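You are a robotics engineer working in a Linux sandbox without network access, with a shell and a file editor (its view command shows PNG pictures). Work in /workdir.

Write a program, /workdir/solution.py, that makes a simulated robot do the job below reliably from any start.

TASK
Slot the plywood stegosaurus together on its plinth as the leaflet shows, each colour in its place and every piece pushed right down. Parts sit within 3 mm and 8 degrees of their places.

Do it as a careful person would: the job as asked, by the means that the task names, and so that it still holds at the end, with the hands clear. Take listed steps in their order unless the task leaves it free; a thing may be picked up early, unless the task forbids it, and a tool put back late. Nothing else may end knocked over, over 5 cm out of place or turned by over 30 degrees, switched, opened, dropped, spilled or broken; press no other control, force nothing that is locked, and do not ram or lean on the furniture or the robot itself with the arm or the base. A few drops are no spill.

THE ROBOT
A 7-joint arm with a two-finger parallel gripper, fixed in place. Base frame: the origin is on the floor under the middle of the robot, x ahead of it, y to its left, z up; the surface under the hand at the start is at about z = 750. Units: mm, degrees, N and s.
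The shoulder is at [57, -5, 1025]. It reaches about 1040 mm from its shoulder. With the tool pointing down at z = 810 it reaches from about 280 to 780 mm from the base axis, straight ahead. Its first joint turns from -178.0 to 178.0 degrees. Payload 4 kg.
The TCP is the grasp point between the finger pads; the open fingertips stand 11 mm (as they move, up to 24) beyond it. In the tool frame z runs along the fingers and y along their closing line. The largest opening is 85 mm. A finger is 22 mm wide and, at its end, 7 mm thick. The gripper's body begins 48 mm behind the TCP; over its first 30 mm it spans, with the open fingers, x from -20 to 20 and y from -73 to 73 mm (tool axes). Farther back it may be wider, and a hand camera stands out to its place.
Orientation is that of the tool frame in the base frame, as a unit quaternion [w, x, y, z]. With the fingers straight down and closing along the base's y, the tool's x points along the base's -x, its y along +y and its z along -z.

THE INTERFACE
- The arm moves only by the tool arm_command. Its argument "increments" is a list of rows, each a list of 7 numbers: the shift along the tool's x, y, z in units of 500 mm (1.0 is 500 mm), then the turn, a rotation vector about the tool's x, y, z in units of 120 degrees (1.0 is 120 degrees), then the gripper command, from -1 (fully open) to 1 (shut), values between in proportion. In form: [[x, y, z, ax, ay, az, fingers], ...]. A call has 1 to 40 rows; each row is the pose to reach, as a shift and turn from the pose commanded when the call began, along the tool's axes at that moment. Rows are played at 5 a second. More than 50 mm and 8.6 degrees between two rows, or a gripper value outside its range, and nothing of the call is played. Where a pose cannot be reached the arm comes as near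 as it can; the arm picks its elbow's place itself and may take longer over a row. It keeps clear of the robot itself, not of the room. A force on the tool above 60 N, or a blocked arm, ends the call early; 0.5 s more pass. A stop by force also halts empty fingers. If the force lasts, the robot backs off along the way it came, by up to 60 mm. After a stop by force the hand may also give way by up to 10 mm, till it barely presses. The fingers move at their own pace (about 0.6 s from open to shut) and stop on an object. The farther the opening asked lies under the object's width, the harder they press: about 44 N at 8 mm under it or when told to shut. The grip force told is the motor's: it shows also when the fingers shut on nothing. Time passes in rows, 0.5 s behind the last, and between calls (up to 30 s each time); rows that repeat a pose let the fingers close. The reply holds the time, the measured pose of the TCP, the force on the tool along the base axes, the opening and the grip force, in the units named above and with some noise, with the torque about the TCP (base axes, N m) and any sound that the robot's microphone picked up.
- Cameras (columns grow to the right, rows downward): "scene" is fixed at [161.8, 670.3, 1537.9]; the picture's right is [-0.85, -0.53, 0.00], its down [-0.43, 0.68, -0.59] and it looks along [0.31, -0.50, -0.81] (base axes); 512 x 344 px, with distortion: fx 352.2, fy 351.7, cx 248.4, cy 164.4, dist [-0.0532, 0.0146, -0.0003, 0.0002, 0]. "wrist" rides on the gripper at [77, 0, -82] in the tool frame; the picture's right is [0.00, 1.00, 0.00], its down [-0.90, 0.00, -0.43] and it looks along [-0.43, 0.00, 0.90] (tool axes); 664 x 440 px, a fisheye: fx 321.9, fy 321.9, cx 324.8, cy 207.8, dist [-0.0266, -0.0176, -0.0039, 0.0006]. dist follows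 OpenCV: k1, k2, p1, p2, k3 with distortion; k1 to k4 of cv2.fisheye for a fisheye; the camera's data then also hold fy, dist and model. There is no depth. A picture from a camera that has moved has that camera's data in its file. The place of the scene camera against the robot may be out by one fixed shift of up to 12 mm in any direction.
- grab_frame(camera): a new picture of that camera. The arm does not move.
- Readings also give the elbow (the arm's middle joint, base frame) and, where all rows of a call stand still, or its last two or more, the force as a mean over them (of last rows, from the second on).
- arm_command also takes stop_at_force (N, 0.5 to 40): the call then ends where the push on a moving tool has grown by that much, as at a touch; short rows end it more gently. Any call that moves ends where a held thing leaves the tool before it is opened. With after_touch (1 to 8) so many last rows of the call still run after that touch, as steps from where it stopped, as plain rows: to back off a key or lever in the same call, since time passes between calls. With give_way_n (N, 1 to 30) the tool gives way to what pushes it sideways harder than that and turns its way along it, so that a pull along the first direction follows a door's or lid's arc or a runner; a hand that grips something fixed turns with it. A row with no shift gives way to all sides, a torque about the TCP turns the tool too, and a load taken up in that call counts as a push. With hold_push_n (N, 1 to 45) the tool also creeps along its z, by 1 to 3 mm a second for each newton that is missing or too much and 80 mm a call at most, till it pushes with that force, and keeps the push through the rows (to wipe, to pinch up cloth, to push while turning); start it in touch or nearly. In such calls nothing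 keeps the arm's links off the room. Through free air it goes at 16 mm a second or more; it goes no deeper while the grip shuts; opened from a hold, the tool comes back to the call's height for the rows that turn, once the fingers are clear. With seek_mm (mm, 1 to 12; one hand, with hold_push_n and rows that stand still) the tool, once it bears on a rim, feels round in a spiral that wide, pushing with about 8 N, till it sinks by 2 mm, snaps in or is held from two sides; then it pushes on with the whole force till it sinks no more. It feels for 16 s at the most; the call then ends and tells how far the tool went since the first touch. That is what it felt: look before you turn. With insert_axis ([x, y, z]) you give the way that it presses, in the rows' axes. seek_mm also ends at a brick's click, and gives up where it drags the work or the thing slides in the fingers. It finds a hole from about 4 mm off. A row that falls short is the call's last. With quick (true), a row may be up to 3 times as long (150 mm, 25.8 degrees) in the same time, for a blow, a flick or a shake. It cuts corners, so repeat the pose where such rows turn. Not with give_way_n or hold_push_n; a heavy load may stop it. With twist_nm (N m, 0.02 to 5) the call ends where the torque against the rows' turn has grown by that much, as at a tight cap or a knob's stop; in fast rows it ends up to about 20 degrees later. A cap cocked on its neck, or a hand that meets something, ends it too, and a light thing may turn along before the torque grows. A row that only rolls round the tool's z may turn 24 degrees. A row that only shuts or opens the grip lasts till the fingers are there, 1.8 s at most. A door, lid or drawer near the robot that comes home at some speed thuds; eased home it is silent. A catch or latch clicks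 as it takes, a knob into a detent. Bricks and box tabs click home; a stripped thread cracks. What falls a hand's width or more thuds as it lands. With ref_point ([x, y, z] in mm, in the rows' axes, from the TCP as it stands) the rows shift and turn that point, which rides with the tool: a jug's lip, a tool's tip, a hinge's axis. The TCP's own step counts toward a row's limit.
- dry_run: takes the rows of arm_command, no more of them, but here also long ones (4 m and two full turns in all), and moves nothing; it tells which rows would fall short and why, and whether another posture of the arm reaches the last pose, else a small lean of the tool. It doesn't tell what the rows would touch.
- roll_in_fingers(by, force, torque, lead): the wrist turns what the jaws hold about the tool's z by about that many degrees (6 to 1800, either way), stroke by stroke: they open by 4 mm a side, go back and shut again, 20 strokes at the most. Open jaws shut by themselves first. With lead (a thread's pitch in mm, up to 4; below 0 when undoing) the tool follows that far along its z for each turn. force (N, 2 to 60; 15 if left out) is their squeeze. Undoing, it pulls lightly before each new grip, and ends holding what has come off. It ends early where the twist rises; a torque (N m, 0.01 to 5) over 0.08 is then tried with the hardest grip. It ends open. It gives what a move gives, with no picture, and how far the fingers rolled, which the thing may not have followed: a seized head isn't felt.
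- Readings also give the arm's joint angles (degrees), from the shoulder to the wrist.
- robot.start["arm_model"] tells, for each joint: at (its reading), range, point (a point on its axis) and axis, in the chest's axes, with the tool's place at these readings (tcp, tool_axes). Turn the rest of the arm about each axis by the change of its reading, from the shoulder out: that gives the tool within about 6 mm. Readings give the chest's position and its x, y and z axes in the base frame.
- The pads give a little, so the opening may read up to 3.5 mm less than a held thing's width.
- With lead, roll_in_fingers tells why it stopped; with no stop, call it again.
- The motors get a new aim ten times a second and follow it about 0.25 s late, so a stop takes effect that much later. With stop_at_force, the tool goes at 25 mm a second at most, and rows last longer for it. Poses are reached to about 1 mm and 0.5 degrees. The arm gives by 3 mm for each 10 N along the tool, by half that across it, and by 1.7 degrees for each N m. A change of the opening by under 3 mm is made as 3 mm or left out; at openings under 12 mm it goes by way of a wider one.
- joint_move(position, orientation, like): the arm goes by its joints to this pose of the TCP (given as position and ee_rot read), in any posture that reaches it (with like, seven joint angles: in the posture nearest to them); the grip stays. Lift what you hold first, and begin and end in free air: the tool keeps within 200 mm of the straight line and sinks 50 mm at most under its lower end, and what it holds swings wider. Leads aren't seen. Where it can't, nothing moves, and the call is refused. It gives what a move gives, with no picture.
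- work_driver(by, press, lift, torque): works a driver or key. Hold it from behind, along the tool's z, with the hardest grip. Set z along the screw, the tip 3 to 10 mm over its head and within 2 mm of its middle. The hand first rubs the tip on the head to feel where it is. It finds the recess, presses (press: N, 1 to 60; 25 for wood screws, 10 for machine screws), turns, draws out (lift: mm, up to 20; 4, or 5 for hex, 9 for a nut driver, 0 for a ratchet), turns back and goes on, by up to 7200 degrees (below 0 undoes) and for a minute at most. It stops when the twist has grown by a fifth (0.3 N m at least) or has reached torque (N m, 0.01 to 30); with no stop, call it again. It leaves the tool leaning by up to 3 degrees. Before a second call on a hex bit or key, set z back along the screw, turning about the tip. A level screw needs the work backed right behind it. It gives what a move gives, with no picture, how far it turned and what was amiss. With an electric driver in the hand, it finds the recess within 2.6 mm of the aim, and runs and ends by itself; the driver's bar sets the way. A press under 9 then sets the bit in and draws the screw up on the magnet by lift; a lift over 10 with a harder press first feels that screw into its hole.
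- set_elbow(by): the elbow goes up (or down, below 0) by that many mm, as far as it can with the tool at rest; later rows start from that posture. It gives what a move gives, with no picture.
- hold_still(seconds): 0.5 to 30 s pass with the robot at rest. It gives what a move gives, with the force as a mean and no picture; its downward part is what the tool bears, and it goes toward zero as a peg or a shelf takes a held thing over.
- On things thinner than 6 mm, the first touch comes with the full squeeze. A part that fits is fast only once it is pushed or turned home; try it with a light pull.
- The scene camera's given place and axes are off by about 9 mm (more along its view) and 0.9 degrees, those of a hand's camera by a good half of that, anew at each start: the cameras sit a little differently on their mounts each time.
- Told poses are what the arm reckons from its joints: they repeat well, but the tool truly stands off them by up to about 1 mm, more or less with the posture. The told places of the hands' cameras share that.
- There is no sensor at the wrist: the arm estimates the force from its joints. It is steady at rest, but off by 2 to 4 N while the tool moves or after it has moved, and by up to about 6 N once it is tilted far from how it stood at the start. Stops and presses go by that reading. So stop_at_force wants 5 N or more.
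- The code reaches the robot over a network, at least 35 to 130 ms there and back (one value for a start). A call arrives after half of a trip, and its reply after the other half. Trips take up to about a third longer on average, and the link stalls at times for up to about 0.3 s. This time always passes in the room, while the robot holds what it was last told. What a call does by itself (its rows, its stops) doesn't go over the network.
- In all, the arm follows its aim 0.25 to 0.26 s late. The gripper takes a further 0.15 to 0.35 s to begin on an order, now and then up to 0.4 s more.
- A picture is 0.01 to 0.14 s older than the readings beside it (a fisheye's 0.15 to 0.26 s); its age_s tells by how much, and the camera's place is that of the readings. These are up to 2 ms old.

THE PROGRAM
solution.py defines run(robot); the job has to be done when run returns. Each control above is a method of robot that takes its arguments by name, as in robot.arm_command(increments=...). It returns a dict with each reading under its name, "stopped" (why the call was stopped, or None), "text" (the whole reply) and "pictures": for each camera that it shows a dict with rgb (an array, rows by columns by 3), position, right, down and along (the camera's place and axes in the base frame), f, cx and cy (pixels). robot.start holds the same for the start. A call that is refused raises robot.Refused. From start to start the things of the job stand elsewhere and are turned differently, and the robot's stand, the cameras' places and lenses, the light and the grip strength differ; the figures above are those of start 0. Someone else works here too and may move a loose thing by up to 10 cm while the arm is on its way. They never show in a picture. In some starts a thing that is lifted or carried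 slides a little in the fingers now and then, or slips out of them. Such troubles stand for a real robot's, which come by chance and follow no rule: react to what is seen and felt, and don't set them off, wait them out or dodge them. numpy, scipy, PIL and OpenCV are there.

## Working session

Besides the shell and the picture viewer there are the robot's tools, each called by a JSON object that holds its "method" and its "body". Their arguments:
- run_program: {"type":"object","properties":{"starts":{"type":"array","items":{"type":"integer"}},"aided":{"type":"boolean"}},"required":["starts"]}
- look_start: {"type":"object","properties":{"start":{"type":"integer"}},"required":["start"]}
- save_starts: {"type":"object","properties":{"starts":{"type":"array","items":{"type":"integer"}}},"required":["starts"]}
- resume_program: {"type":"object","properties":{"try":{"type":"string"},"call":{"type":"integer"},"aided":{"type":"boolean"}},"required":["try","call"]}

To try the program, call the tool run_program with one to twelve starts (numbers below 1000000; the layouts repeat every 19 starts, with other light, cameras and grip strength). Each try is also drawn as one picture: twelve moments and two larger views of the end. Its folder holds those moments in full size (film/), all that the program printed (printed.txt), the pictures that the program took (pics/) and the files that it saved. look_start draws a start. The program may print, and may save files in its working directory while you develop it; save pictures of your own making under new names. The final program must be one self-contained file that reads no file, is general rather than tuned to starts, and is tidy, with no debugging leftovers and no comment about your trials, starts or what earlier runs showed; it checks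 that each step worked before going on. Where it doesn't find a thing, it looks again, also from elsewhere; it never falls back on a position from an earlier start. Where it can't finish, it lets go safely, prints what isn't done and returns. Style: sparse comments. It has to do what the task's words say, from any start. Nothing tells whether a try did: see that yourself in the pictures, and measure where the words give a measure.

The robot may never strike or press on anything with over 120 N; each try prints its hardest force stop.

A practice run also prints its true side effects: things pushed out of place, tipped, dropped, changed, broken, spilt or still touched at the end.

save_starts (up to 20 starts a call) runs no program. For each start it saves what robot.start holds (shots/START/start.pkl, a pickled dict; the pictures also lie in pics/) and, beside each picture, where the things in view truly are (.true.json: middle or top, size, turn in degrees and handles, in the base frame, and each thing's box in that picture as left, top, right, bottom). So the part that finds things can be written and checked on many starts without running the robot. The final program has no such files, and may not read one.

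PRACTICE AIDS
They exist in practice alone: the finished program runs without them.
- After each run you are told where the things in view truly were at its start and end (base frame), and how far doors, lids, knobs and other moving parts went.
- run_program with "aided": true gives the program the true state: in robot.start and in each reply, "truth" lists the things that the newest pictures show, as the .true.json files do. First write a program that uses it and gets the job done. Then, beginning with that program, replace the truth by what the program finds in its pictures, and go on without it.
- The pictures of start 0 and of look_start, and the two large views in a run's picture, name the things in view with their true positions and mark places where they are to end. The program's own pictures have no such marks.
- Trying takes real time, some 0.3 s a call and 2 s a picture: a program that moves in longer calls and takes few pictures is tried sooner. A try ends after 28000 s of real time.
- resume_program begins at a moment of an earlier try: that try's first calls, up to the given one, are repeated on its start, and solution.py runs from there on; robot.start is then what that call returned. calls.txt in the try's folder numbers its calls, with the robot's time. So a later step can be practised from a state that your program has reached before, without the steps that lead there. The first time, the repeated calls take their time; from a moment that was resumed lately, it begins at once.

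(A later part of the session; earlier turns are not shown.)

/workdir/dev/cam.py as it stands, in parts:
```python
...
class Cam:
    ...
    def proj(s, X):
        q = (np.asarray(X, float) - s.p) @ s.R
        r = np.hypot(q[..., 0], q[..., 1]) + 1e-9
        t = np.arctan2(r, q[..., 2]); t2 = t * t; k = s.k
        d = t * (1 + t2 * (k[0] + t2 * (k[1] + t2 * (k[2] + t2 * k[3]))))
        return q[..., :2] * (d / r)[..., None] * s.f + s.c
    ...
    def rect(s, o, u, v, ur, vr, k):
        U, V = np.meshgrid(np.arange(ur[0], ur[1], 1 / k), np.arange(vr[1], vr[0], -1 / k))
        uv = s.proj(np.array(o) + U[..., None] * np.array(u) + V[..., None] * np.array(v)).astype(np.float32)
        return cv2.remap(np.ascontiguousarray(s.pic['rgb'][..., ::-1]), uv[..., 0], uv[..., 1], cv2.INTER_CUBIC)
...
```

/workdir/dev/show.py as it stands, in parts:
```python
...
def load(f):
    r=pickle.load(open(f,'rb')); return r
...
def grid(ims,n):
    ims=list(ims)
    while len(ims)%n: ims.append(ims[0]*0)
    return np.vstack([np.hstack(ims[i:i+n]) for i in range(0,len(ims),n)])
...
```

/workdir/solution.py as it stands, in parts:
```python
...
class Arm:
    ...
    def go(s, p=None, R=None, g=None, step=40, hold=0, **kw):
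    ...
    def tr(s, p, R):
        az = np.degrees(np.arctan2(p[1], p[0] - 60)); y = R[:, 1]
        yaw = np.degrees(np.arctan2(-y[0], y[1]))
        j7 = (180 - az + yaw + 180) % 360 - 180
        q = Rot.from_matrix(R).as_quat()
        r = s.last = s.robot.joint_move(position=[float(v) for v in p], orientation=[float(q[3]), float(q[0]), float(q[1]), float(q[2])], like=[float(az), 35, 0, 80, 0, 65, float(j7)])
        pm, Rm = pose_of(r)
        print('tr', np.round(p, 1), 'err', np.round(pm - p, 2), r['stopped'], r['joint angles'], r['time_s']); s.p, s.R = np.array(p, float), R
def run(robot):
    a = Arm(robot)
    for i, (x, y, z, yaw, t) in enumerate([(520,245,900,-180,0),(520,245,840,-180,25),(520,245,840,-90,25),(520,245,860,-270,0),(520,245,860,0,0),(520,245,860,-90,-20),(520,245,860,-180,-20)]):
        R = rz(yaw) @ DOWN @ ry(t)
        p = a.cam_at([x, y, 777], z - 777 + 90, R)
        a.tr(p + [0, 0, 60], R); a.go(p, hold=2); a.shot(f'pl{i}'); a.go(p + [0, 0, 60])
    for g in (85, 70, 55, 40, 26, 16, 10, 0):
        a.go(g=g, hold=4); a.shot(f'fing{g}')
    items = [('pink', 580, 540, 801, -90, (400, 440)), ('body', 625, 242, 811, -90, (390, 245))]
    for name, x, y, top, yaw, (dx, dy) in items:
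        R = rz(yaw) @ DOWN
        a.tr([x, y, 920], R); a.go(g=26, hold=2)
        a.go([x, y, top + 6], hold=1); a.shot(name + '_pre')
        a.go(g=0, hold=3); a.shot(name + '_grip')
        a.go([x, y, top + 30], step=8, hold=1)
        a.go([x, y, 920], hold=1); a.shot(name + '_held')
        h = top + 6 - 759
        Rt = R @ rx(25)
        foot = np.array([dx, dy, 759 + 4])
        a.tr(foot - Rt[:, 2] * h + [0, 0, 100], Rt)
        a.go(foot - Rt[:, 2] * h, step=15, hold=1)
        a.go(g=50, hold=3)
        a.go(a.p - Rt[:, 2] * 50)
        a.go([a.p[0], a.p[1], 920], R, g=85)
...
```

{"method": "run_program", "body": {"starts": [0], "aided": true}}

```text
start 0: the program crashed; ended at 92 s after 45 calls; force stops 0; side effects: none; picture: runs/005_start0/film.png
truly, at the start (base frame, mm): leg piece middle [480.0, 435.0, 795.0], turned 0.0 degrees; leg piece middle [480.0, 490.0, 795.0], turned 0.0 degrees; dinosaur body middle [625.0, 242.0, 785.0], turned -90.0 degrees; rib piece middle [480.0, 0.0, 787.0], turned 0.0 degrees; rib piece middle [580.0, 55.0, 791.0], turned 0.0 degrees; rib piece middle [480.0, -55.0, 791.0], turned 0.0 degrees; rib piece middle [480.0, 55.0, 787.0], turned 0.0 degrees; back plate middle [480.0, 545.0, 780.0], turned 0.0 degrees; back plate middle [580.0, 460.0, 785.0], turned -90.0 degrees; back plate middle [580.0, -20.0, 785.0], turned -90.0 degrees; back plate middle [580.0, 540.0, 780.0], turned -90.0 degrees; dinosaur head middle [385.0, 537.0, 772.0], turned -29.0 degrees; tail piece middle [475.0, 110.0, 786.0], turned 0.0 degrees; dinosaur plinth middle [520.0, 245.0, 768.0], turned -90.0 degrees; dinosaur board middle [480.0, 245.0, 760.0], turned -90.0 degrees; dinosaur leaflet middle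 [802.0, 199.0, 883.0], turned -93.0 degrees
truly, at the end (base frame, mm): leg piece middle [480.0, 435.0, 795.0], turned 0.0 degrees; leg piece middle [480.0, 490.0, 795.0], turned 0.0 degrees; dinosaur body middle [625.0, 242.0, 785.0], turned -90.0 degrees; rib piece middle [480.0, 0.0, 787.0], turned 0.0 degrees; rib piece middle [580.0, 55.0, 791.0], turned 0.0 degrees; rib piece middle [480.0, -55.0, 791.0], turned 0.0 degrees; rib piece middle [480.0, 55.0, 787.0], turned 0.0 degrees; back plate middle [480.0, 545.0, 780.0], turned 0.0 degrees; back plate middle [580.0, 460.0, 785.0], turned -90.0 degrees; back plate middle [580.0, -20.0, 785.0], turned -90.0 degrees; back plate middle [580.0, 540.0, 780.0], turned -90.0 degrees; dinosaur head middle [385.0, 537.0, 772.0], turned -29.0 degrees; tail piece middle [475.0, 110.0, 786.0], turned 0.0 degrees; dinosaur plinth middle [520.0, 245.0, 768.0], turned -90.0 degrees; dinosaur board middle [480.0, 245.0, 760.0], turned -90.0 degrees; dinosaur leaflet middle [802.0, 199.0, 883.0], turned -93.0 degrees
 -1.2] 85.3 0.1 t 59.7 []
tr [520.  267.8 907.1] err [-0.1  -0.35  0.05] None [44.9, 46.1, 12.3, 66.7, 7.5, 80.0, 52.4] 65.5
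go [520.  267.8 847.1] err [-0.2   0.25 -0.05] [-0.11  0.07 -0.09] None [0.9, -1.3, 0.4] 85.3 0.0 t 66.8 []
go [520.  267.8 907.1] err [0.1  0.05 0.25] [ 0.05  0.07 -0.09] None [-0.8, -1.0, -1.4] 85.3 0.1 t 68.0 []
tr [542.8 245.  907.1] err [-0.25 -0.2   0.15] None [19.8, 52.8, -6.8, 52.6, -3.0, 92.9, -24.3] 72.6
go [542.8 245.  847.1] err [ 0.05 -0.6  -0.45] [ 0.23  0.04 -0.04] None [1.0, -0.8, 0.6] 85.3 0.0 t 74.0 []
go [542.8 245.  907.1] err [0.25 0.1  0.55] [ 0.13 -0.19  0.09] None [1.0, -1.3, -2.2] 85.3 0.1 t 75.1 []
go [542.8 245.  907.1] err [ 0.25 -0.    0.05] [0.13 0.04 0.09] None [1.3, -1.6, -1.7] 85.3 0.3 t 76.7 []
go [542.8 245.  907.1] err [ 0.35 -0.    0.15] [0.13 0.04 0.09] None [1.3, -1.6, -1.7] 70.0 0.0 t 78.8 []
go [542.8 245.  907.1] err [ 0.25 -0.    0.15] [0.13 0.04 0.09] None [1.3, -1.6, -1.8] 55.2 0.1 t 80.9 []
go [542.8 245.  907.1] err [ 0.25 -0.    0.15] [0.13 0.04 0.09] None [1.2, -1.6, -1.7] 40.0 0.1 t 83.0 []
go [542.8 245.  907.1] err [ 0.35 -0.    0.15] [0.13 0.04 0.09] None [1.3, -1.6, -1.7] 26.0 0.1 t 85.2 []
go [542.8 245.  907.1] err [ 0.35 -0.    0.15] [0.13 0.04 0.09] None [1.2, -1.5, -1.7] 16.0 0.0 t 87.3 []
go [542.8 245.  907.1] err [ 0.35 -0.    0.15] [0.13 0.04 0.09] None [1.3, -1.5, -1.7] 9.9 0.1 t 89.4 []
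go [542.8 245.  907.1] err [ 0.25 -0.    0.15] [0.13 0.04 0.09] None [1.3, -1.6, -1.7] 0.0 32.8 t 91.3 []
Traceback (most recent call last):
  File "solution.py", line 58, in run
    a.tr([x, y, 920], R); a.go(g=26, hold=2)
    ~~~~^^^^^^^^^^^^^^^^
  File "solution.py", line 44, in tr
    r = s.last = s.robot.joint_move(position=[float(v) for v in p], orientation=[float(q[3]), float(q[0]), float(q[1]), float(q[2])], like=[float(az), 35, 0, 80, 0, 65, float(j7)])
                 ~~~~~~~~~~~~~~~~~~^^^^^^^^^^^^^^^^^^^^^^^^^^^^^^^^^^^^^^^^^^^^^^^^^^^^^^^^^^^^^^^^^^^^^^^^^^^^^^^^^^^^^^^^^^^^^^^^^^^^^^^^^^^^^^^^^^^^^^^^^^^^^^^^^^^^^^^^^^^^^^^^^
Refused: it found no way there; nothing moved
```

```bash
cd /workdir; grep "^tr" runs/005_start0/printed.txt; python3 -c "
import pickle,json,numpy as np
for s in range(19):
    d=pickle.load(open(f'shots/{s}/start.pkl','rb'));m=d['arm_model']
    P=np.array(m['point'])
    T=json.load(open(f'shots/{s}/pics/000_scene.true.json'))['things']
    far=sorted([(round(float(np.hypot(t['centre'][0]-P[0,0],t['centre'][1]-P[0,1]))),t['name'][-10:]) for t in T if 'leaflet' not in t['name']])[::-1]
    print(s,P[0],P[1],np.round([np.linalg.norm(P[3]-P[1]),np.linalg.norm(P[5]-P[3]),np.linalg.norm(P[5]-m['tcp'])],1),[f[0] for f in far[:7]])
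"
```

```text
tr [534.6 245.  946.7] err [ 0.31  0.2  -0.3 ] None [27.2, 35.0, 0.3, 76.3, -0.4, 68.7, -26.9] 9.8
tr [486.3 245.  882.7] err [ 0.2  -0.5   0.16] None [48.5, 25.6, 12.2, 114.9, 27.2, 22.2, -62.2] 15.4
tr [520.  211.3 882.7] err [-0.7   0.2  -0.14] None [-2.2, 35.3, -18.4, 98.1, -19.8, 44.0, 91.3] 26.5
tr [520.  247.6 910.7] err [-0.1   0.09 -0.3 ] None [29.4, 35.5, 2.3, 82.4, -1.8, 62.1, -116.8] 40.3
tr [522.6 245.  910.7] err [-0.41 -0.3   0.2 ] None [25.6, 35.7, -3.5, 82.2, 2.3, 62.1, 150.5] 57.2
tr [520.  267.8 907.1] err [-0.1  -0.35  0.05] None [44.9, 46.1, 12.3, 66.7, 7.5, 80.0, 52.4] 65.5
tr [542.8 245.  907.1] err [-0.25 -0.2   0.15] None [19.8, 52.8, -6.8, 52.6, -3.0, 92.9, -24.3] 72.6
0 [  60.     0.  -128.4] [57.3 -4.6  0. ] [420.9 314.4 309.5] [750, 694, 688, 645, 628, 615, 605]
1 [  60.     0.  -128.4] [61.3 -5.2  0. ] [420.7 314.5 309.5] [790, 743, 718, 701, 692, 681, 647]
2 [  60.     0.  -128.4] [64.6 -2.8  0. ] [420.8 314.5 309.5] [790, 743, 718, 692, 681, 647, 624]
3 [  60.     0.  -128.4] [59.3 -5.3  0. ] [420.7 314.4 309.5] [750, 694, 688, 645, 615, 613, 605]
4 [  60.     0.  -128.4] [61.5 -5.2  0. ] [420.7 314.5 309.5] [785, 732, 720, 695, 679, 661, 640]
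5 [  60.     0.  -128.4] [64.8 -2.4  0. ] [420.8 314.4 309.5] [785, 732, 720, 679, 661, 640, 573]
6 [  60.     0.  -128.4] [63.6 -4.   0. ] [420.8 314.4 309.5] [820, 765, 758, 716, 681, 675, 589]
7 [  60.     0.  -128.4] [64.6  2.8  0. ] [420.9 314.5 309.5] [820, 765, 758, 716, 681, 675, 589]
8 [  60.     0.  -128.4] [62.8 -4.6  0. ] [420.8 314.4 309.5] [785, 732, 720, 679, 661, 640, 573]
9 [  60.     0.  -128.4] [59.  -5.3  0. ] [420.8 314.4 309.5] [785, 732, 720, 679, 661, 640, 573]
10 [  60.     0.  -128.4] [57.7 -4.9  0. ] [420.8 314.4 309.5] [785, 732, 720, 679, 661, 640, 573]
11 [  60.     0.  -128.4] [57.4 -4.7  0. ] [420.7 314.4 309.5] [760, 717, 684, 680, 650, 632, 622]
12 [  60.     0.  -128.4] [63.  -4.4  0. ] [420.7 314.4 309.5] [857, 799, 798, 754, 712, 704, 616]
13 [  60.     0.  -128.4] [58. -5.  0.] [420.8 314.5 309.5] [720, 674, 647, 631, 616, 611, 582]
14 [  60.     0.  -128.4] [57.9 -4.9  0. ] [420.8 314.5 309.5] [720, 674, 647, 631, 611, 582, 577]
15 [  60.     0.  -128.4] [61.7 -5.1  0. ] [420.8 314.4 309.5] [822, 772, 753, 714, 708, 678, 622]
16 [  60.     0.  -128.4] [57.7 -4.9  0. ] [420.8 314.5 309.5] [760, 717, 684, 680, 650, 632, 622]
17 [  60.     0.  -128.4] [64.4 -3.1  0. ] [420.7 314.4 309.5] [790, 743, 718, 692, 681, 671, 647]
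18 [  60.     0.  -128.4] [59.9 -5.4  0. ] [420.8 314.4 309.5] [720, 674, 647, 631, 611, 582, 577]
```

```bash
cd /workdir; python3 - <<'EOF'
s=open('solution.py').read()
i=s.index("    for i, (x, y, z, yaw, t)"); j=s.index("    items =")
s=s[:i]+s[j:]
s=s.replace("('pink', 580, 540, 801, -90, (400, 440))","('pink', 480, 545, 801, -180, (380, 460))").replace("a.tr([x, y, 920], R); a.go(g=26","a.tr([x, y, 880], R); a.go(g=26").replace("a.go([x, y, 920], hold=1)","a.go([x, y, 890], hold=1)")
open('solution.py','w').write(s)
EOF
```

```text
(no output)
```

{"method": "run_program", "body": {"starts": [0], "aided": true}}

```text
start 0: the program crashed; ended at 119 s after 68 calls; force stops 0; side effects: dino head is still touched; picture: runs/006_start0/film.png
truly, at the start (base frame, mm): leg piece middle [480.0, 435.0, 795.0], turned 0.0 degrees; leg piece middle [480.0, 490.0, 795.0], turned 0.0 degrees; dinosaur body middle [625.0, 242.0, 785.0], turned -90.0 degrees; rib piece middle [480.0, 0.0, 787.0], turned 0.0 degrees; rib piece middle [580.0, 55.0, 791.0], turned 0.0 degrees; rib piece middle [480.0, -55.0, 791.0], turned 0.0 degrees; rib piece middle [480.0, 55.0, 787.0], turned 0.0 degrees; back plate middle [480.0, 545.0, 780.0], turned 0.0 degrees; back plate middle [580.0, 460.0, 785.0], turned -90.0 degrees; back plate middle [580.0, -20.0, 785.0], turned -90.0 degrees; back plate middle [580.0, 540.0, 780.0], turned -90.0 degrees; dinosaur head middle [385.0, 537.0, 772.0], turned -29.0 degrees; tail piece middle [475.0, 110.0, 786.0], turned 0.0 degrees; dinosaur plinth middle [520.0, 245.0, 768.0], turned -90.0 degrees; dinosaur board middle [480.0, 245.0, 760.0], turned -90.0 degrees; dinosaur leaflet middle [802.0, 199.0,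 883.0], turned -93.0 degrees
truly, at the end (base frame, mm): leg piece middle [480.0, 435.0, 795.0], turned 0.0 degrees; leg piece middle [480.0, 490.0, 795.0], turned 0.0 degrees; dinosaur body middle [420.0, 244.0, 762.0], turned -90.0 degrees; back plate middle [380.0, 439.0, 762.0], turned 0.0 degrees; back plate middle [580.0, 460.0, 785.0], turned -90.0 degrees; back plate middle [580.0, 540.0, 780.0], turned -90.0 degrees; dinosaur head middle [385.0, 537.0, 903.0], turned -29.0 degrees; dinosaur board middle [480.0, 245.0, 760.0], turned -90.0 degrees; dinosaur plinth middle [520.0, 245.0, 768.0], turned -90.0 degrees
9 269.  904.4] err [ 0.29 -0.2  -0.1 ] None [66.8, 18.1, 15.9, 122.5, 33.2, 28.2, -80.2] 99.0
go [385.9 269.  824.4] err [-0.11  0.    0.4 ] [-0.    0.09 -0.  ] None [1.7, 1.0, -1.1] 85.3 0.0 t 100.4 []
go [385.9 269.  904.4] err [-0.11  0.    1.2 ] [ 0.09 -0.04  0.14] None [1.5, 1.9, -1.4] 85.3 0.0 t 101.5 []
tr [385.9 324.  904.4] err [-0.21  0.4  -0.2 ] None [72.0, 23.0, 17.0, 114.4, 28.0, 32.5, -79.3] 102.6
go [385.9 324.  824.4] err [-0.71 -0.5  -0.1 ] [-0.    0.09 -0.  ] None [1.0, 0.2, -0.6] 85.3 0.0 t 104.0 []
go [385.9 324.  904.4] err [-0.31  0.3   0.7 ] [0.11 0.09 0.03] None [0.3, -0.7, -2.2] 85.3 0.1 t 105.2 []
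tr [385.9 374.  904.4] err [-0.01  0.7  -0.1 ] None [73.5, 27.4, 15.2, 106.3, 25.5, 37.0, -79.8] 106.3
go [385.9 374.  824.4] err [-0.31 -0.4   0.1 ] [-0.    0.09 -0.  ] None [1.4, 0.1, -2.2] 85.3 0.0 t 107.8 []
go [385.9 374.  904.4] err [-0.01  0.1  -0.4 ] [0.11 0.09 0.03] None [0.8, -0.2, -2.0] 85.3 0.1 t 108.9 []
tr [385 537 920] err [0.2 0.1 0.2] None [67.6, 50.3, 22.0, 53.4, -16.8, 78.8, -78.6] 112.0
go [385. 537. 920.] err [0.2 0.1 0.4] [-0.09 -0.33  0.18] None [1.4, -1.6, -1.0] 40.5 0.0 t 113.6 []
go [385. 537. 790.] err [0.3 0.2 0.6] [0.14 0.08 0.04] None [0.6, -0.2, 0.3] 40.0 0.1 t 115.2 []
go [385. 537. 790.] err [ 0.2  0.  -0.3] [0.14 0.08 0.04] None [0.2, -0.1, 0.6] 14.4 43.8 t 117.2 []
go [385. 537. 920.] err [ 0.4 -0.7  0.1] [0.14 0.08 0.04] None [2.2, -1.5, -0.3] 14.4 43.8 t 118.8 []
Traceback (most recent call last):
  File "solution.py", line 81, in run
    a.tr([540, 245, 920], R); a.go([540, 245, 815]); a.go(g=50, hold=3); a.go([540, 245, 920], g=85)
    ~~~~^^^^^^^^^^^^^^^^^^^^
  File "solution.py", line 44, in tr
    r = s.last = s.robot.joint_move(position=[float(v) for v in p], orientation=[float(q[3]), float(q[0]), float(q[1]), float(q[2])], like=[float(az), 35, 0, 80, 0, 65, float(j7)])
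                 ~~~~~~~~~~~~~~~~~~^^^^^^^^^^^^^^^^^^^^^^^^^^^^^^^^^^^^^^^^^^^^^^^^^^^^^^^^^^^^^^^^^^^^^^^^^^^^^^^^^^^^^^^^^^^^^^^^^^^^^^^^^^^^^^^^^^^^^^^^^^^^^^^^^^^^^^^^^^^^^^^^^
Refused: it found no way there; nothing moved
```

```bash
cd /workdir; grep -v "^go\|^tr" runs/006_start0/printed.txt | head -2; python3 -c "
from dev.show import *
from dev.cam import *
from scipy.optimize import least_squares
# rough calibration from slot/plinth appearance comes later; view raw first
d='runs/006_start0/'
b=[cam(d+f'body_flat{i}.pkl').rect((420,244,765),(0,1,0),(1,0,0),(a,a+110),(-42,32),6) for i,a in ((0,-165),(2,-75),(3,-35),(5,55))]
b.append(cam(d+'pink_flat1.pkl').rect((380,439,765),(1,0,0),(0,-1,0),(-55,55),(-37,37),6))
b.append(cam('runs/005_start0/pl1.pkl').rect((520,245,777),(1,0,0),(0,1,0),(-55,55),(0,74),6))
cv2.imwrite('v/a.png',grid(b,3))
"
```

```text
pink {'name': 'back plate', 'centre': [380.0, 439.0, 762.0], 'size': [35.0, 6.0, 42.0], 'yaw': 0.0, 'tilt': 90, 'foot_top_z': [759.0, 765.0]}
body {'name': 'dinosaur body', 'centre': [420.0, 244.0, 762.0], 'size': [310.0, 6.0, 52.0], 'yaw': -90.0, 'tilt': 90, 'foot_top_z': [759.0, 765.0]}
```

View /workdir/v/a.png

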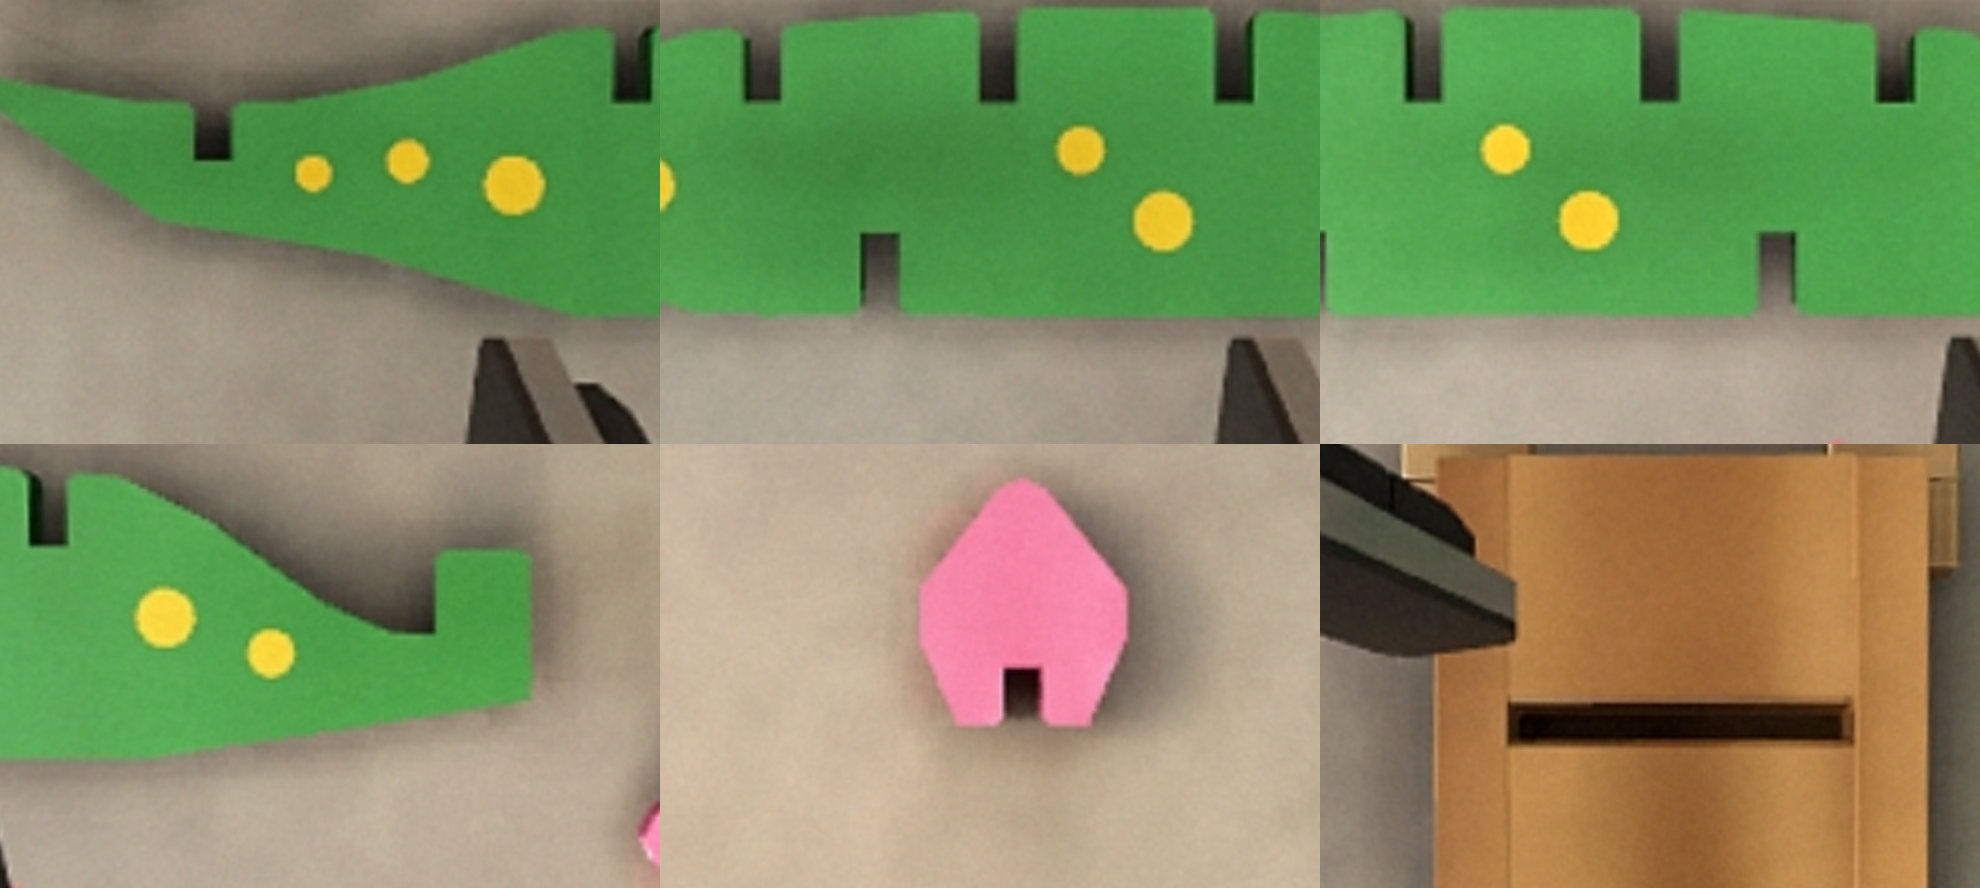

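```bash
cd /workdir; cat > dev/cal0.py <<'EOF'
from dev.show import *
from dev.cam import *
from scipy.optimize import least_squares
from scipy.ndimage import map_coordinates
files=[f'runs/005_start0/pl{i}.pkl' for i in range(7)]+[f'runs/003_start0/v{i}.pkl' for i in (0,2,3,5,9)]+['runs/003_start0/top.pkl']
pics=[load(f)['pictures']['wrist'] for f in files]
def model(g):
    sy,sw,sl=g
    P=[];T=[];K=[]
    def seg(a,b,n,k):
        a=np.array(a,float);b=np.array(b,float)
        for t in np.linspace(0,1,n): P.append(a+(b-a)*t);T.append((b-a)/np.linalg.norm(b-a));K.append(k)
    for s in(-1,1):
        seg((42*s,-60,18),(42*s,60,18),40,0); seg((-20,85*s,18),(20,85*s,18),20,0)
        for q in(-1,1):
            seg((-25,s*sy+q*sw,18),(25,s*sy+q*sw,18),20,1)
            seg((q*sl,s*sy-1.5,18),(q*sl,s*sy+1.5,18),3,1)
    return np.array(P)+[520,245,759],np.array(T)
def meas(c,P,T,R):
    im=c.pic['rgb'].astype(np.float32)
    u=c.proj(P);t=c.proj(P+T*.1)-u;t/=np.linalg.norm(t,axis=1)[:,None];n=t[:,::-1]*[1,-1]
    k=np.arange(-R-1,R+1.01,.25)
    pr=0
    for s in(-1,0,1):
        q=(u[:,None]+n[:,None]*k[:,None]+t[:,None]*s).astype(np.float32)
        pr=pr+cv2.remap(im,q[...,0],q[...,1],cv2.INTER_CUBIC)/3
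    G=np.linalg.norm(pr[:,4:]-pr[:,:-4],axis=2);kk=k[2:-2]
    j=np.argmax((np.minimum(G,40)+.05*G)*np.exp(-.5*(kk/R)**2)*np.c_[np.zeros(len(G)),(G[:,1:-1]>=G[:,2:])&(G[:,1:-1]>G[:,:-2]),np.zeros(len(G))],1)
    i=np.arange(len(j));ok=(G[i,j]>10)&(j>0)&(u[:,1]<250)&(u[:,1]>5)
    j=j.clip(1,len(kk)-2);a,b,d=G[i,j-1],G[i,j],G[i,j+1]
    off=kk[j]+.125*(a-d)/np.minimum(a-2*b+d,-1e-6)
    return u+n*off[:,None].clip(-R,R),n,ok
x=np.r_[0,-4,0,0,0,0,0,0,0,0,40,3.6,29.5,np.zeros(3*len(pics))]
x[:2]=[-4,0]
def cams(x): 
    cs=[Cam(p,x[:10]) for p in pics]
    for i,c in enumerate(cs): c.p=c.p+x[13+3*i:16+3*i]
    return cs
for R in (14,10,7,5,3,2,2,1.5,1.5):
    P,T=model(x[10:13]);M=[meas(c,P,T,R) for c in cams(x)]
    def f(x):
        P,T=model(x[10:13])
        return np.concatenate([((c.proj(P)-m)*n).sum(1)[ok] for c,(m,n,ok) in zip(cams(x),M)]+[x[13:]*(20 if R>2 else 1.5),x[6:10]*(100 if R>2 else .1),(x[10:13]-[40,3.6,29.5])*(30 if R>5 else 0)])
    s=least_squares(f,x,loss='cauchy',f_scale=R/4);x=s.x
    print(R,np.round(x[:13],2),np.median(abs(s.fun)))
print(np.round(x[13:].reshape(-1,3),2))
np.save('dev/cal0.npy',x[:10])
EOF
python3 -m dev.cal0
```

```text
14 [ 2.940e+00 -6.500e-01 -2.000e-02 -1.830e+00 -3.330e+00 -8.100e-01
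 -0.000e+00  0.000e+00 -0.000e+00 -2.820e+00  3.904e+01  2.600e-01
  2.954e+01] 0.8167312298896914
10 [ 4.240e+00  2.250e+00 -1.660e+00 -1.100e+00 -3.920e+00 -1.040e+00
 -0.000e+00  0.000e+00 -0.000e+00 -2.990e+00  3.920e+01  3.000e-02
  2.949e+01] 0.7143320266206811
7 [ 4.32  2.63 -1.75 -1.   -3.96 -0.99 -0.    0.   -0.   -2.98 39.22  0.
 29.49] 0.6437175270429021
5 [ 4.7   2.33 -1.58 -1.08 -4.07 -1.   -0.    0.   -0.   -3.11 39.19  0.
 29.5 ] 0.5945521614845855
3 [ 0.5   1.02 -0.09 -1.36 -2.77 -0.66 -0.    0.   -0.   -2.33 38.86  0.
 29.48] 0.3973615416401277
2 [ -6.71  -4.23 -15.28  -3.2    1.14  -0.07   8.9    8.92   3.63  -5.38
  38.48  -0.    29.44] 0.22438702217751805
2 [ -8.88  -5.72 -21.43  -3.99   0.89   0.06  12.18   3.4    6.4   -6.17
  38.34  -0.    29.47] 0.21986183139581936
1.5 [ -9.45  -6.08 -23.13  -4.24   0.9    0.07  13.19   2.47   7.38  -6.47
  38.33   0.    29.51] 0.20859593642940485
1.5 [ -9.35  -6.09 -23.07  -4.25   0.89   0.06  13.19   2.59   7.34  -6.49
  38.34   0.    29.5 ] 0.2009039983241237
[[  0.67  -0.11  -0.14]
 [  0.     0.03  -5.4 ]
 [ -3.38   0.37  -0.02]
 [  2.89  -0.21   0.97]
 [  2.37  -0.33  -2.38]
 [  0.67  -8.15  -6.78]
 [ -4.32  -0.27  -1.18]
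 [  0.33  -0.15   0.36]
 [  0.23   0.39   0.12]
 [  0.23   3.6    2.1 ]
 [ -1.57  -3.97   6.97]
 [  0.97  -0.09  -1.33]
 [-11.76  -2.02   8.27]]
```

```bash
cd /workdir; python3 - <<'EOF'
s=open('dev/cal0.py').read()
s=s.replace("x[:2]=[-4,0]\n","""obs=[]
for i,p in enumerate(pics):
    c=Cam(p)
    for sy in(-40,40):
        im=c.rect((520,245+sy,777),(1,0,0),(0,1,0),(-42,42),(-22,22),3)[...,2].astype(float)
        m=(im<.45*np.median(im)).astype(np.uint8);n,l,st,ce=cv2.connectedComponentsWithStats(m)
        for k in range(1,n):
            if 160<st[k,2]<190 and st[k,3]<35: obs.append((i,sy,c.proj([520-42+ce[k,0]/3,245+sy+22-ce[k,1]/3,777])))
s=least_squares(lambda v:np.concatenate([Cam(pics[i],v[:6]).proj([520,245+sy*v[6]/40,777])-u for i,sy,u in obs]),np.r_[np.zeros(6),40],loss='soft_l1');print(len(obs),s.x,np.median(abs(s.fun)))
x[:6]=s.x[:6];x[10]=s.x[6]
""").replace("(14,10,7,5,3,2,2,1.5,1.5)","(3,3,2.1,2.1,2,2,1.5,1.5)").replace("import least_squares","import least_squares\nnp.set_printoptions(suppress=True,linewidth=200)")
open('dev/cal0.py','w').write(s)
EOF
python3 -m dev.cal0
```

```text
21 [-10.53989954   2.3763031   -4.44642465  -1.13927152  -0.20780252   0.30955965  40.02035663] 0.6483541270412161
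3 [-11.58   3.58  -4.44  -0.79   0.17  -0.01   0.53   0.     0.    -0.    39.75   3.28  29.45] 0.24687305269127977
3 [-11.74   3.41  -4.86  -0.84   0.22  -0.     0.77   0.     0.    -0.    39.75   3.22  29.45] 0.21429486249540042
2.1 [-11.68   3.4   -4.83  -0.84   0.21  -0.01   0.78   0.     0.    -0.    39.74   3.21  29.45] 0.20012766155034256
2.1 [-11.66   3.4   -4.82  -0.84   0.21  -0.01   0.78   0.     0.    -0.    39.74   3.21  29.45] 0.19994983931234575
2 [-12.1    3.66  -8.53  -1.46   0.49   0.05   2.85   1.4    4.09  -0.72  39.77   3.21  29.44] 0.182732137898162
2 [-12.09   3.65  -8.49  -1.44   0.45   0.04   2.82   1.2    3.96  -0.68  39.78   3.21  29.44] 0.18397410931072028
1.5 [-12.06   3.69  -8.69  -1.45   0.38   0.04   2.93   0.81   4.06  -0.72  39.78   3.2   29.43] 0.17564677427955794
1.5 [-12.08   3.7   -8.7   -1.44   0.38   0.04   2.94   0.83   4.04  -0.71  39.78   3.2   29.43] 0.17728600250830404
[[ 0.3  -0.34  0.72]
 [ 0.73  0.01 -0.69]
 [ 0.34  0.66 -0.67]
 [ 0.13  0.1  -0.2 ]
 [ 0.07 -0.28 -0.13]
 [ 0.09 -1.19  0.12]
 [-0.26 -0.31  0.19]
 [ 0.03 -0.05  0.12]
 [-0.14  0.27  1.  ]
 [-0.05 -0.43  3.55]
 [-1.62 -2.25  5.75]
 [ 0.48 -2.    4.07]
 [-2.25 -1.28  3.22]]
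```

```bash
cd /workdir; cat >> dev/cal0.py <<'EOF'
x0=np.r_[-11.66,3.4,-4.82,-.84,.21,0]
cv2.imwrite('v/a.png',grid([cv2.rectangle(cv2.rectangle(cv2.rectangle(Cam(p,x0).rect((520,245,777),(1,0,0),(0,1,0),(-55,55),(-100,100),2.5),(32,37),(242,462),(255,0,0),1),(64,142),(211,158),(255,255,0),1),(64,342),(211,358),(255,255,0),1) for p in pics],7))
print([p['age_s'] for p in pics])
EOF
python3 -m dev.cal0 | tail -1
```

```text
[0.204, 0.191, 0.193, 0.201, 0.213, 0.204, 0.203, 0.197, 0.211, 0.217, 0.188, 0.212, 0.2]
```

View /workdir/v/a.png

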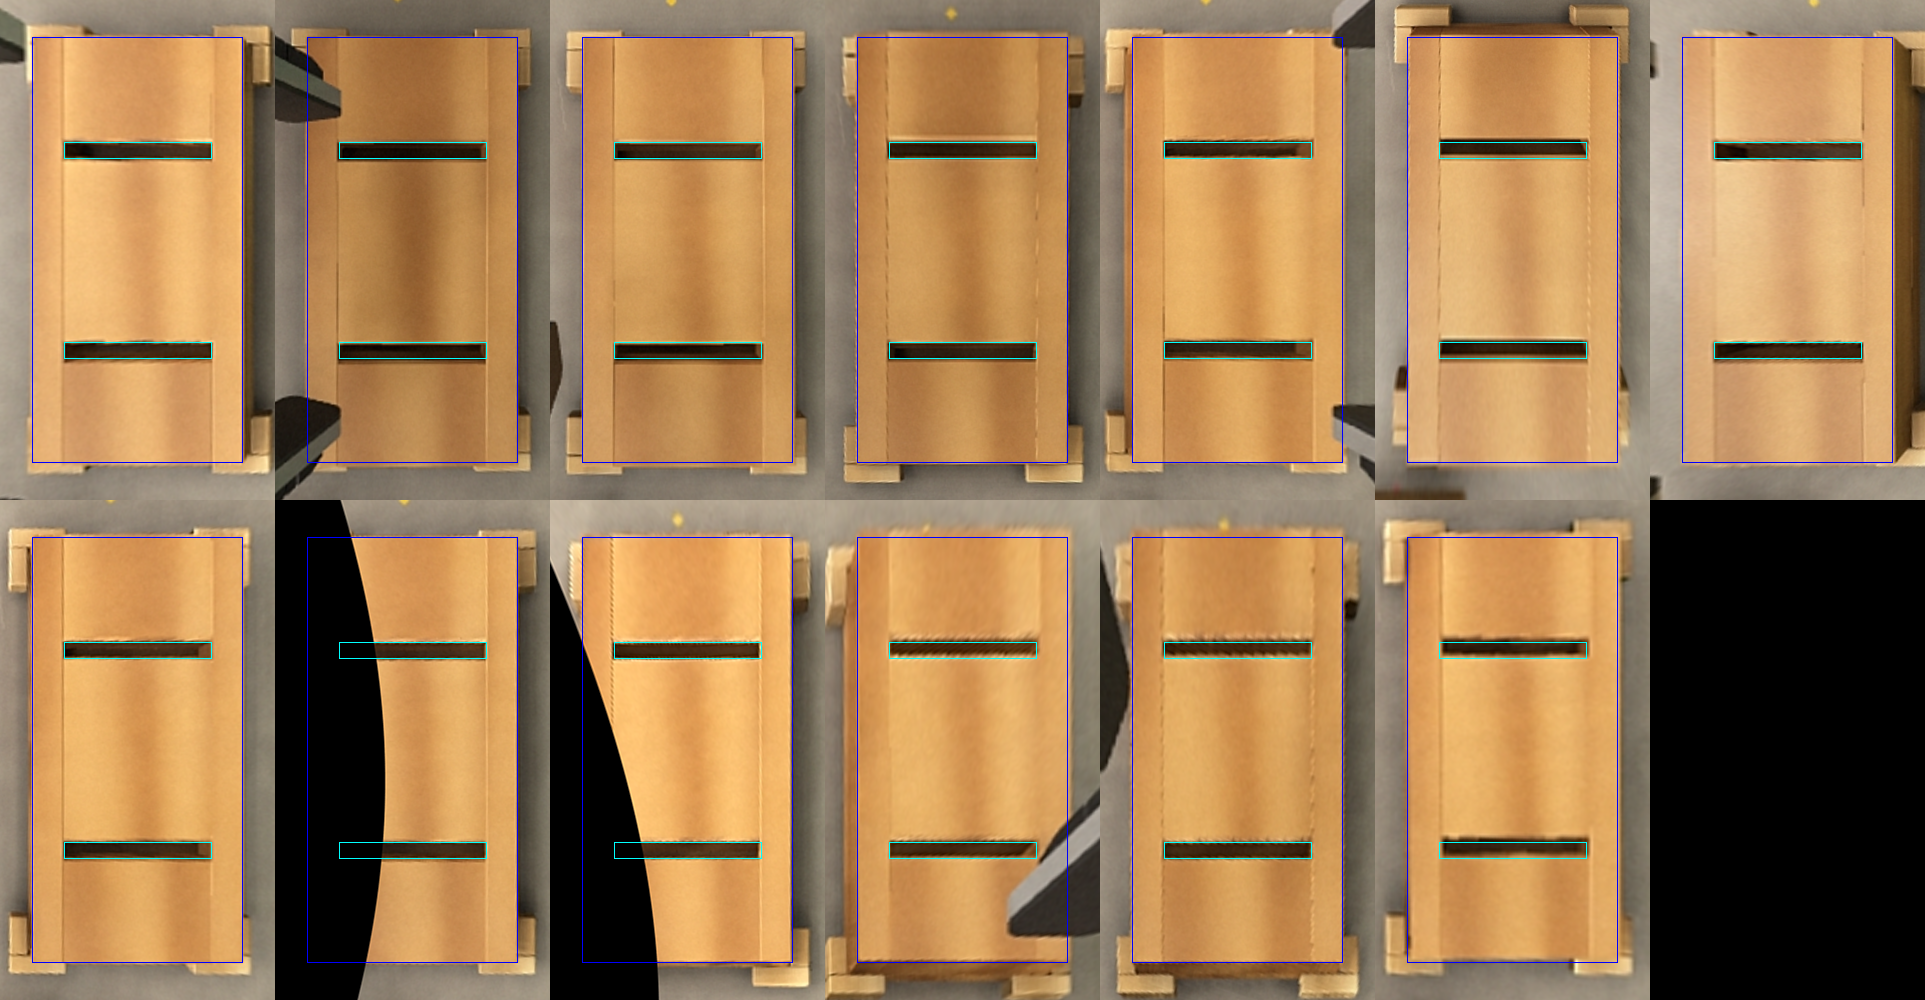

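```bash
cd /workdir; cat > dev/outl.py <<'EOF'
from dev.show import *
from dev.cam import *
np.set_printoptions(suppress=True,linewidth=200)
x0=np.r_[-11.66,3.4,-4.82,-.84,.21,0,.78,0,0,0]
d='runs/004_start0/';e='runs/006_start0/'
K=10
def contour(im,seed,r):
    lab=cv2.GaussianBlur(im,(0,0),2).astype(np.float32)
    c=lab[seed[1]-20:seed[1]+20,seed[0]-20:seed[0]+20].reshape(-1,3).mean(0)
    if c.max()-c.min()<45: m=lab.sum(2)>c.sum()*.78
    else:
        ch=lab-lab.mean(2,keepdims=True);cc=c-c.mean();m=(ch@cc)/(cc@cc)>.52
    n,l=cv2.connectedComponents(m.astype(np.uint8));m=(l==l[seed[1],seed[0]]).astype(np.uint8)
    return m
def poly(m,size,eps=2.5):
    c=max(cv2.findContours(m,cv2.RETR_EXTERNAL,cv2.CHAIN_APPROX_NONE)[0],key=len)
    p=cv2.approxPolyDP(c,eps,True)[:,0]/K*[1,-1];c=c[:,0]/K*[1,-1]
    lo,hi=c.min(0),c.max(0);print('size',hi-lo,size)
    print(np.round(p-[(lo[0]+hi[0])/2,lo[1]],1).tolist())
a=np.radians(-32)
for n,f,c,u,v,sz in [('leg',d+'leg_flat1',(370,389,765),(1,0,0),(0,-1,0),(58,72)),('red',d+'red_flat1',(380,-117,765),(1,0,0),(0,-1,0),(56,64)),('yellow',d+'yellow_flat1',(380,-12,765),(1,0,0),(0,-1,0),(46,56)),('tail',d+'tail_flat1',(380,87,765),(1,0,0),(0,-1,0),(54,54)),('blue',d+'blue_flat1',(380,220,765),(0,1,0),(1,0,0),(35,52)),('pink',e+'pink_flat1',(380,439,765),(1,0,0),(0,-1,0),(35,42)),('head',d+'headflat00',(410,573,774),(np.cos(a),np.sin(a),0),(-np.sin(a),np.cos(a),0),(53,26))]:
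    im=cam(f+'.pkl',x0).rect(c,u,v,(-45,45),(-45,45),K)
    print(n);poly(contour(im,(450,{'leg':350,'tail':560,'head':510}.get(n,450)),0),sz)
ms=[]
for i,(lo,hi) in enumerate([(-170,-105),(-105,-52),(-52,0),(0,52),(52,105),(105,170)]):
    ms.append(cam(e+f'body_flat{i}.pkl',x0).rect((420,244,765),(0,1,0),(1,0,0),(lo,hi),(-32,32),K))
im=np.hstack(ms);print('body');poly(contour(im,(1700,280),0),(310,52),3.5)
cv2.imwrite('v/a.png',cv2.resize(im,None,fx=.5,fy=.5))
EOF
python3 -m dev.outl
```

```text
leg
size [58.1 71.7] (58, 72)
[[-14.5, 71.0], [-24.2, 62.2], [-25.0, 60.0], [-28.6, 40.1], [-28.4, 32.2], [-29.0, 29.5], [-29.0, 3.7], [-28.2, 1.1], [-26.4, 0.2], [-13.8, 0.3], [-13.3, 0.6], [-12.4, 7.1], [-12.0, 20.8], [-11.5, 24.4], [-7.2, 32.9], [-6.3, 33.9], [-0.6, 35.6], [0.7, 35.6], [5.6, 34.3], [7.5, 33.0], [11.6, 24.5], [12.4, 15.1], [12.4, 6.5], [12.8, 2.0], [13.4, 0.5], [14.4, 0.1], [25.9, 0.0], [28.0, 0.4], [28.9, 1.7], [29.0, 4.0], [29.0, 39.5], [25.0, 61.4], [14.7, 71.1], [13.5, 71.6], [5.9, 71.6], [4.1, 70.5], [3.6, 69.1], [3.2, 58.6], [2.2, 57.9], [-1.9, 57.9], [-2.8, 58.3], [-3.1, 59.2], [-3.1, 68.7], [-3.6, 70.6], [-4.5, 71.4], [-5.6, 71.7], [-12.4, 71.7]]
red
size [56.4 64.4] (56, 64)
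[[-9.0, 64.1], [-20.8, 55.3], [-22.7, 51.3], [-24.2, 46.5], [-25.5, 44.6], [-26.8, 41.0], [-27.4, 37.3], [-27.1, 34.8], [-27.8, 31.8], [-27.7, 25.3], [-28.2, 23.3], [-27.7, 16.6], [-25.3, 6.7], [-22.1, 2.4], [-19.4, 0.1], [-4.7, 0.2], [-3.4, 1.3], [-3.1, 2.4], [-3.0, 17.1], [-2.4, 17.8], [-1.3, 18.1], [2.0, 17.9], [2.8, 17.4], [3.1, 16.2], [3.1, 2.6], [3.8, 1.1], [5.3, 0.1], [19.7, 0.2], [22.7, 3.1], [25.1, 6.2], [28.2, 19.3], [28.1, 26.2], [27.0, 40.3], [21.8, 53.5], [20.1, 56.0], [9.3, 63.9], [7.1, 64.3], [4.8, 64.0], [3.5, 62.5], [2.9, 55.0], [1.6, 54.2], [-2.3, 54.3], [-3.1, 55.1], [-3.0, 61.4], [-3.6, 63.2], [-5.5, 64.3]]
yellow
size [46.4 56.6] (46, 56)
[[-8.7, 56.3], [-10.5, 54.7], [-16.0, 47.6], [-22.2, 32.0], [-23.1, 25.4], [-23.2, 19.2], [-20.4, 7.0], [-17.2, 2.6], [-14.9, 0.4], [-5.9, 0.2], [-4.6, 0.6], [-3.6, 1.6], [-3.2, 2.9], [-3.2, 17.3], [-2.7, 18.0], [1.6, 18.2], [2.7, 17.5], [3.0, 16.6], [2.9, 3.4], [3.6, 1.3], [5.5, 0.1], [13.3, 0.0], [14.9, 0.3], [18.3, 3.8], [20.4, 6.8], [23.1, 18.0], [23.2, 23.9], [22.3, 31.8], [16.7, 46.3], [11.0, 54.2], [9.3, 56.1], [8.2, 56.5], [5.2, 56.4], [3.7, 55.2], [3.1, 53.7], [3.3, 50.6], [3.0, 47.8], [2.3, 46.7], [-2.3, 46.7], [-3.1, 48.1], [-3.1, 54.2], [-3.5, 55.3], [-5.1, 56.5]]
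tail
size [54.4 53.2] (54, 54)
[[-11.2, 53.2], [-12.7, 43.0], [-13.0, 38.2], [-13.6, 34.1], [-14.0, 33.7], [-16.5, 34.9], [-18.2, 36.6], [-19.5, 37.0], [-20.9, 38.5], [-26.5, 42.4], [-27.2, 41.9], [-27.1, 39.5], [-26.1, 38.0], [-25.4, 35.1], [-24.5, 33.9], [-23.8, 30.9], [-22.9, 29.7], [-20.7, 22.7], [-19.8, 21.4], [-18.1, 16.2], [-17.1, 14.7], [-15.5, 10.8], [-14.5, 9.6], [-14.2, 8.3], [-10.2, 0.4], [-5.6, 0.0], [-3.5, 1.7], [-3.4, 11.6], [-2.7, 12.3], [-1.2, 12.4], [2.8, 12.3], [3.5, 11.4], [3.0, 7.8], [3.1, 2.6], [4.2, 0.9], [5.4, 0.2], [9.6, 0.1], [10.8, 1.3], [11.8, 4.3], [12.8, 5.4], [13.7, 8.1], [16.1, 11.7], [17.0, 14.5], [18.1, 15.7], [20.6, 23.3], [21.2, 24.1], [24.3, 33.0], [26.9, 39.0], [27.2, 41.5], [26.9, 41.8], [22.2, 38.8], [19.9, 36.7], [18.0, 35.8], [15.0, 33.4], [14.3, 33.4], [13.6, 35.7], [11.7, 52.4], [11.0, 53.0], [9.2, 47.8], [5.4, 32.6], [4.6, 31.8], [2.0, 30.6], [-0.4, 30.2], [-4.1, 31.8], [-5.4, 33.4], [-6.5, 37.4], [-7.0, 41.1], [-9.8, 50.8], [-9.8, 51.9], [-10.6, 53.1]]
blue
size [35.  51.8] (35, 52)
[[0.4, 51.8], [-1.8, 51.3], [-4.3, 49.7], [-15.3, 32.2], [-17.4, 28.1], [-17.4, 18.8], [-11.0, 1.0], [-9.9, 0.1], [-5.4, 0.2], [-3.7, 1.2], [-3.0, 2.6], [-2.9, 9.1], [-2.3, 9.9], [-1.3, 10.2], [2.5, 10.2], [3.3, 9.5], [3.6, 2.3], [4.7, 0.7], [6.2, 0.1], [8.1, 0.1], [11.0, 0.9], [11.6, 1.7], [17.4, 18.4], [17.5, 27.1], [16.5, 30.4], [4.2, 49.6], [3.4, 50.4]]
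pink
size [35.5 42.2] (35, 42)
[[-0.6, 42.2], [-2.8, 41.5], [-4.8, 40.2], [-17.2, 24.6], [-17.8, 23.3], [-17.5, 13.5], [-15.0, 8.4], [-14.6, 6.6], [-11.1, 0.2], [-5.9, 0.1], [-4.1, 0.5], [-3.5, 1.3], [-3.4, 9.1], [-2.4, 9.7], [1.4, 9.7], [2.6, 8.9], [2.6, 2.4], [3.9, 0.6], [5.6, 0.0], [10.6, 0.0], [11.6, 0.9], [13.8, 5.8], [14.1, 7.5], [17.6, 14.9], [17.8, 22.8], [17.0, 24.3], [4.8, 39.6], [3.6, 40.7], [0.8, 42.1]]
head
size [53.3 26.4] (53, 26)
[[24.8, 20.0], [23.7, 22.0], [17.2, 26.3], [3.5, 26.2], [-8.6, 19.2], [-22.4, 14.4], [-26.4, 7.8], [-26.6, 3.6], [-25.6, 2.3], [-22.4, 0.2], [-15.8, 0.5], [-14.2, 0.0], [16.2, 0.4], [21.2, 0.0], [25.8, 0.4], [26.6, 1.3], [26.6, 13.0]]
body
size [310.6  52.7] (310, 52)
[[-155.2, 39.6], [-155.2, 36.1], [-154.0, 34.7], [-127.1, 16.5], [-91.6, 10.5], [-56.9, 0.3], [-52.2, 0.2], [-51.5, 0.8], [-48.8, 0.8], [-46.3, 0.0], [-33.7, 0.4], [-31.7, 0.9], [-30.4, 3.1], [-30.6, 13.5], [-29.5, 14.5], [-25.3, 14.5], [-24.2, 13.8], [-24.1, 2.9], [-23.0, 0.8], [-10.0, 0.1], [47.5, 0.3], [48.5, 0.8], [49.5, 2.3], [49.6, 13.3], [51.0, 14.5], [54.9, 14.3], [55.6, 13.8], [56.0, 2.1], [57.0, 0.7], [58.6, 0.3], [88.5, 0.3], [95.9, 1.1], [97.8, 1.9], [101.2, 1.9], [103.0, 2.6], [112.4, 3.7], [113.8, 4.3], [117.8, 4.4], [119.7, 5.2], [122.2, 5.1], [129.1, 6.6], [152.3, 9.9], [154.7, 10.8], [155.3, 13.9], [155.0, 33.7], [153.5, 35.8], [140.0, 35.7], [138.8, 33.8], [138.6, 22.3], [137.8, 21.7], [132.2, 22.0], [120.1, 27.0], [100.7, 40.3], [85.2, 48.1], [79.2, 48.7], [76.8, 48.2], [76.0, 46.5], [76.0, 37.1], [75.0, 36.3], [70.9, 36.3], [69.5, 37.4], [69.5, 47.5], [68.3, 49.1], [66.7, 49.8], [53.7, 50.6], [51.0, 51.4], [40.4, 52.2], [37.0, 51.8], [36.1, 50.1], [35.9, 37.4], [34.6, 36.7], [30.9, 36.7], [29.7, 37.6], [29.6, 50.3], [28.7, 51.8], [26.7, 52.7], [-1.4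, 52.7], [-2.8, 52.3], [-4.1, 50.2], [-4.1, 37.6], [-5.5, 36.5], [-9.5, 36.5], [-10.5, 37.3], [-10.5, 50.1], [-11.1, 51.4], [-12.4, 52.1], [-39.3, 50.3], [-42.8, 49.5], [-44.0, 47.7], [-44.1, 38.2], [-45.1, 36.7], [-49.0, 36.7], [-50.0, 37.2], [-50.2, 46.8], [-50.9, 48.1], [-52.8, 49.0], [-57.5, 48.8], [-86.0, 39.9], [-103.2, 36.8], [-113.5, 36.4], [-115.0, 34.4], [-115.1, 27.7], [-116.5, 26.6], [-121.2, 27.0], [-121.6, 27.9], [-121.6, 34.8], [-123.1, 36.4], [-132.1, 36.7], [-154.7, 40.3]]
```

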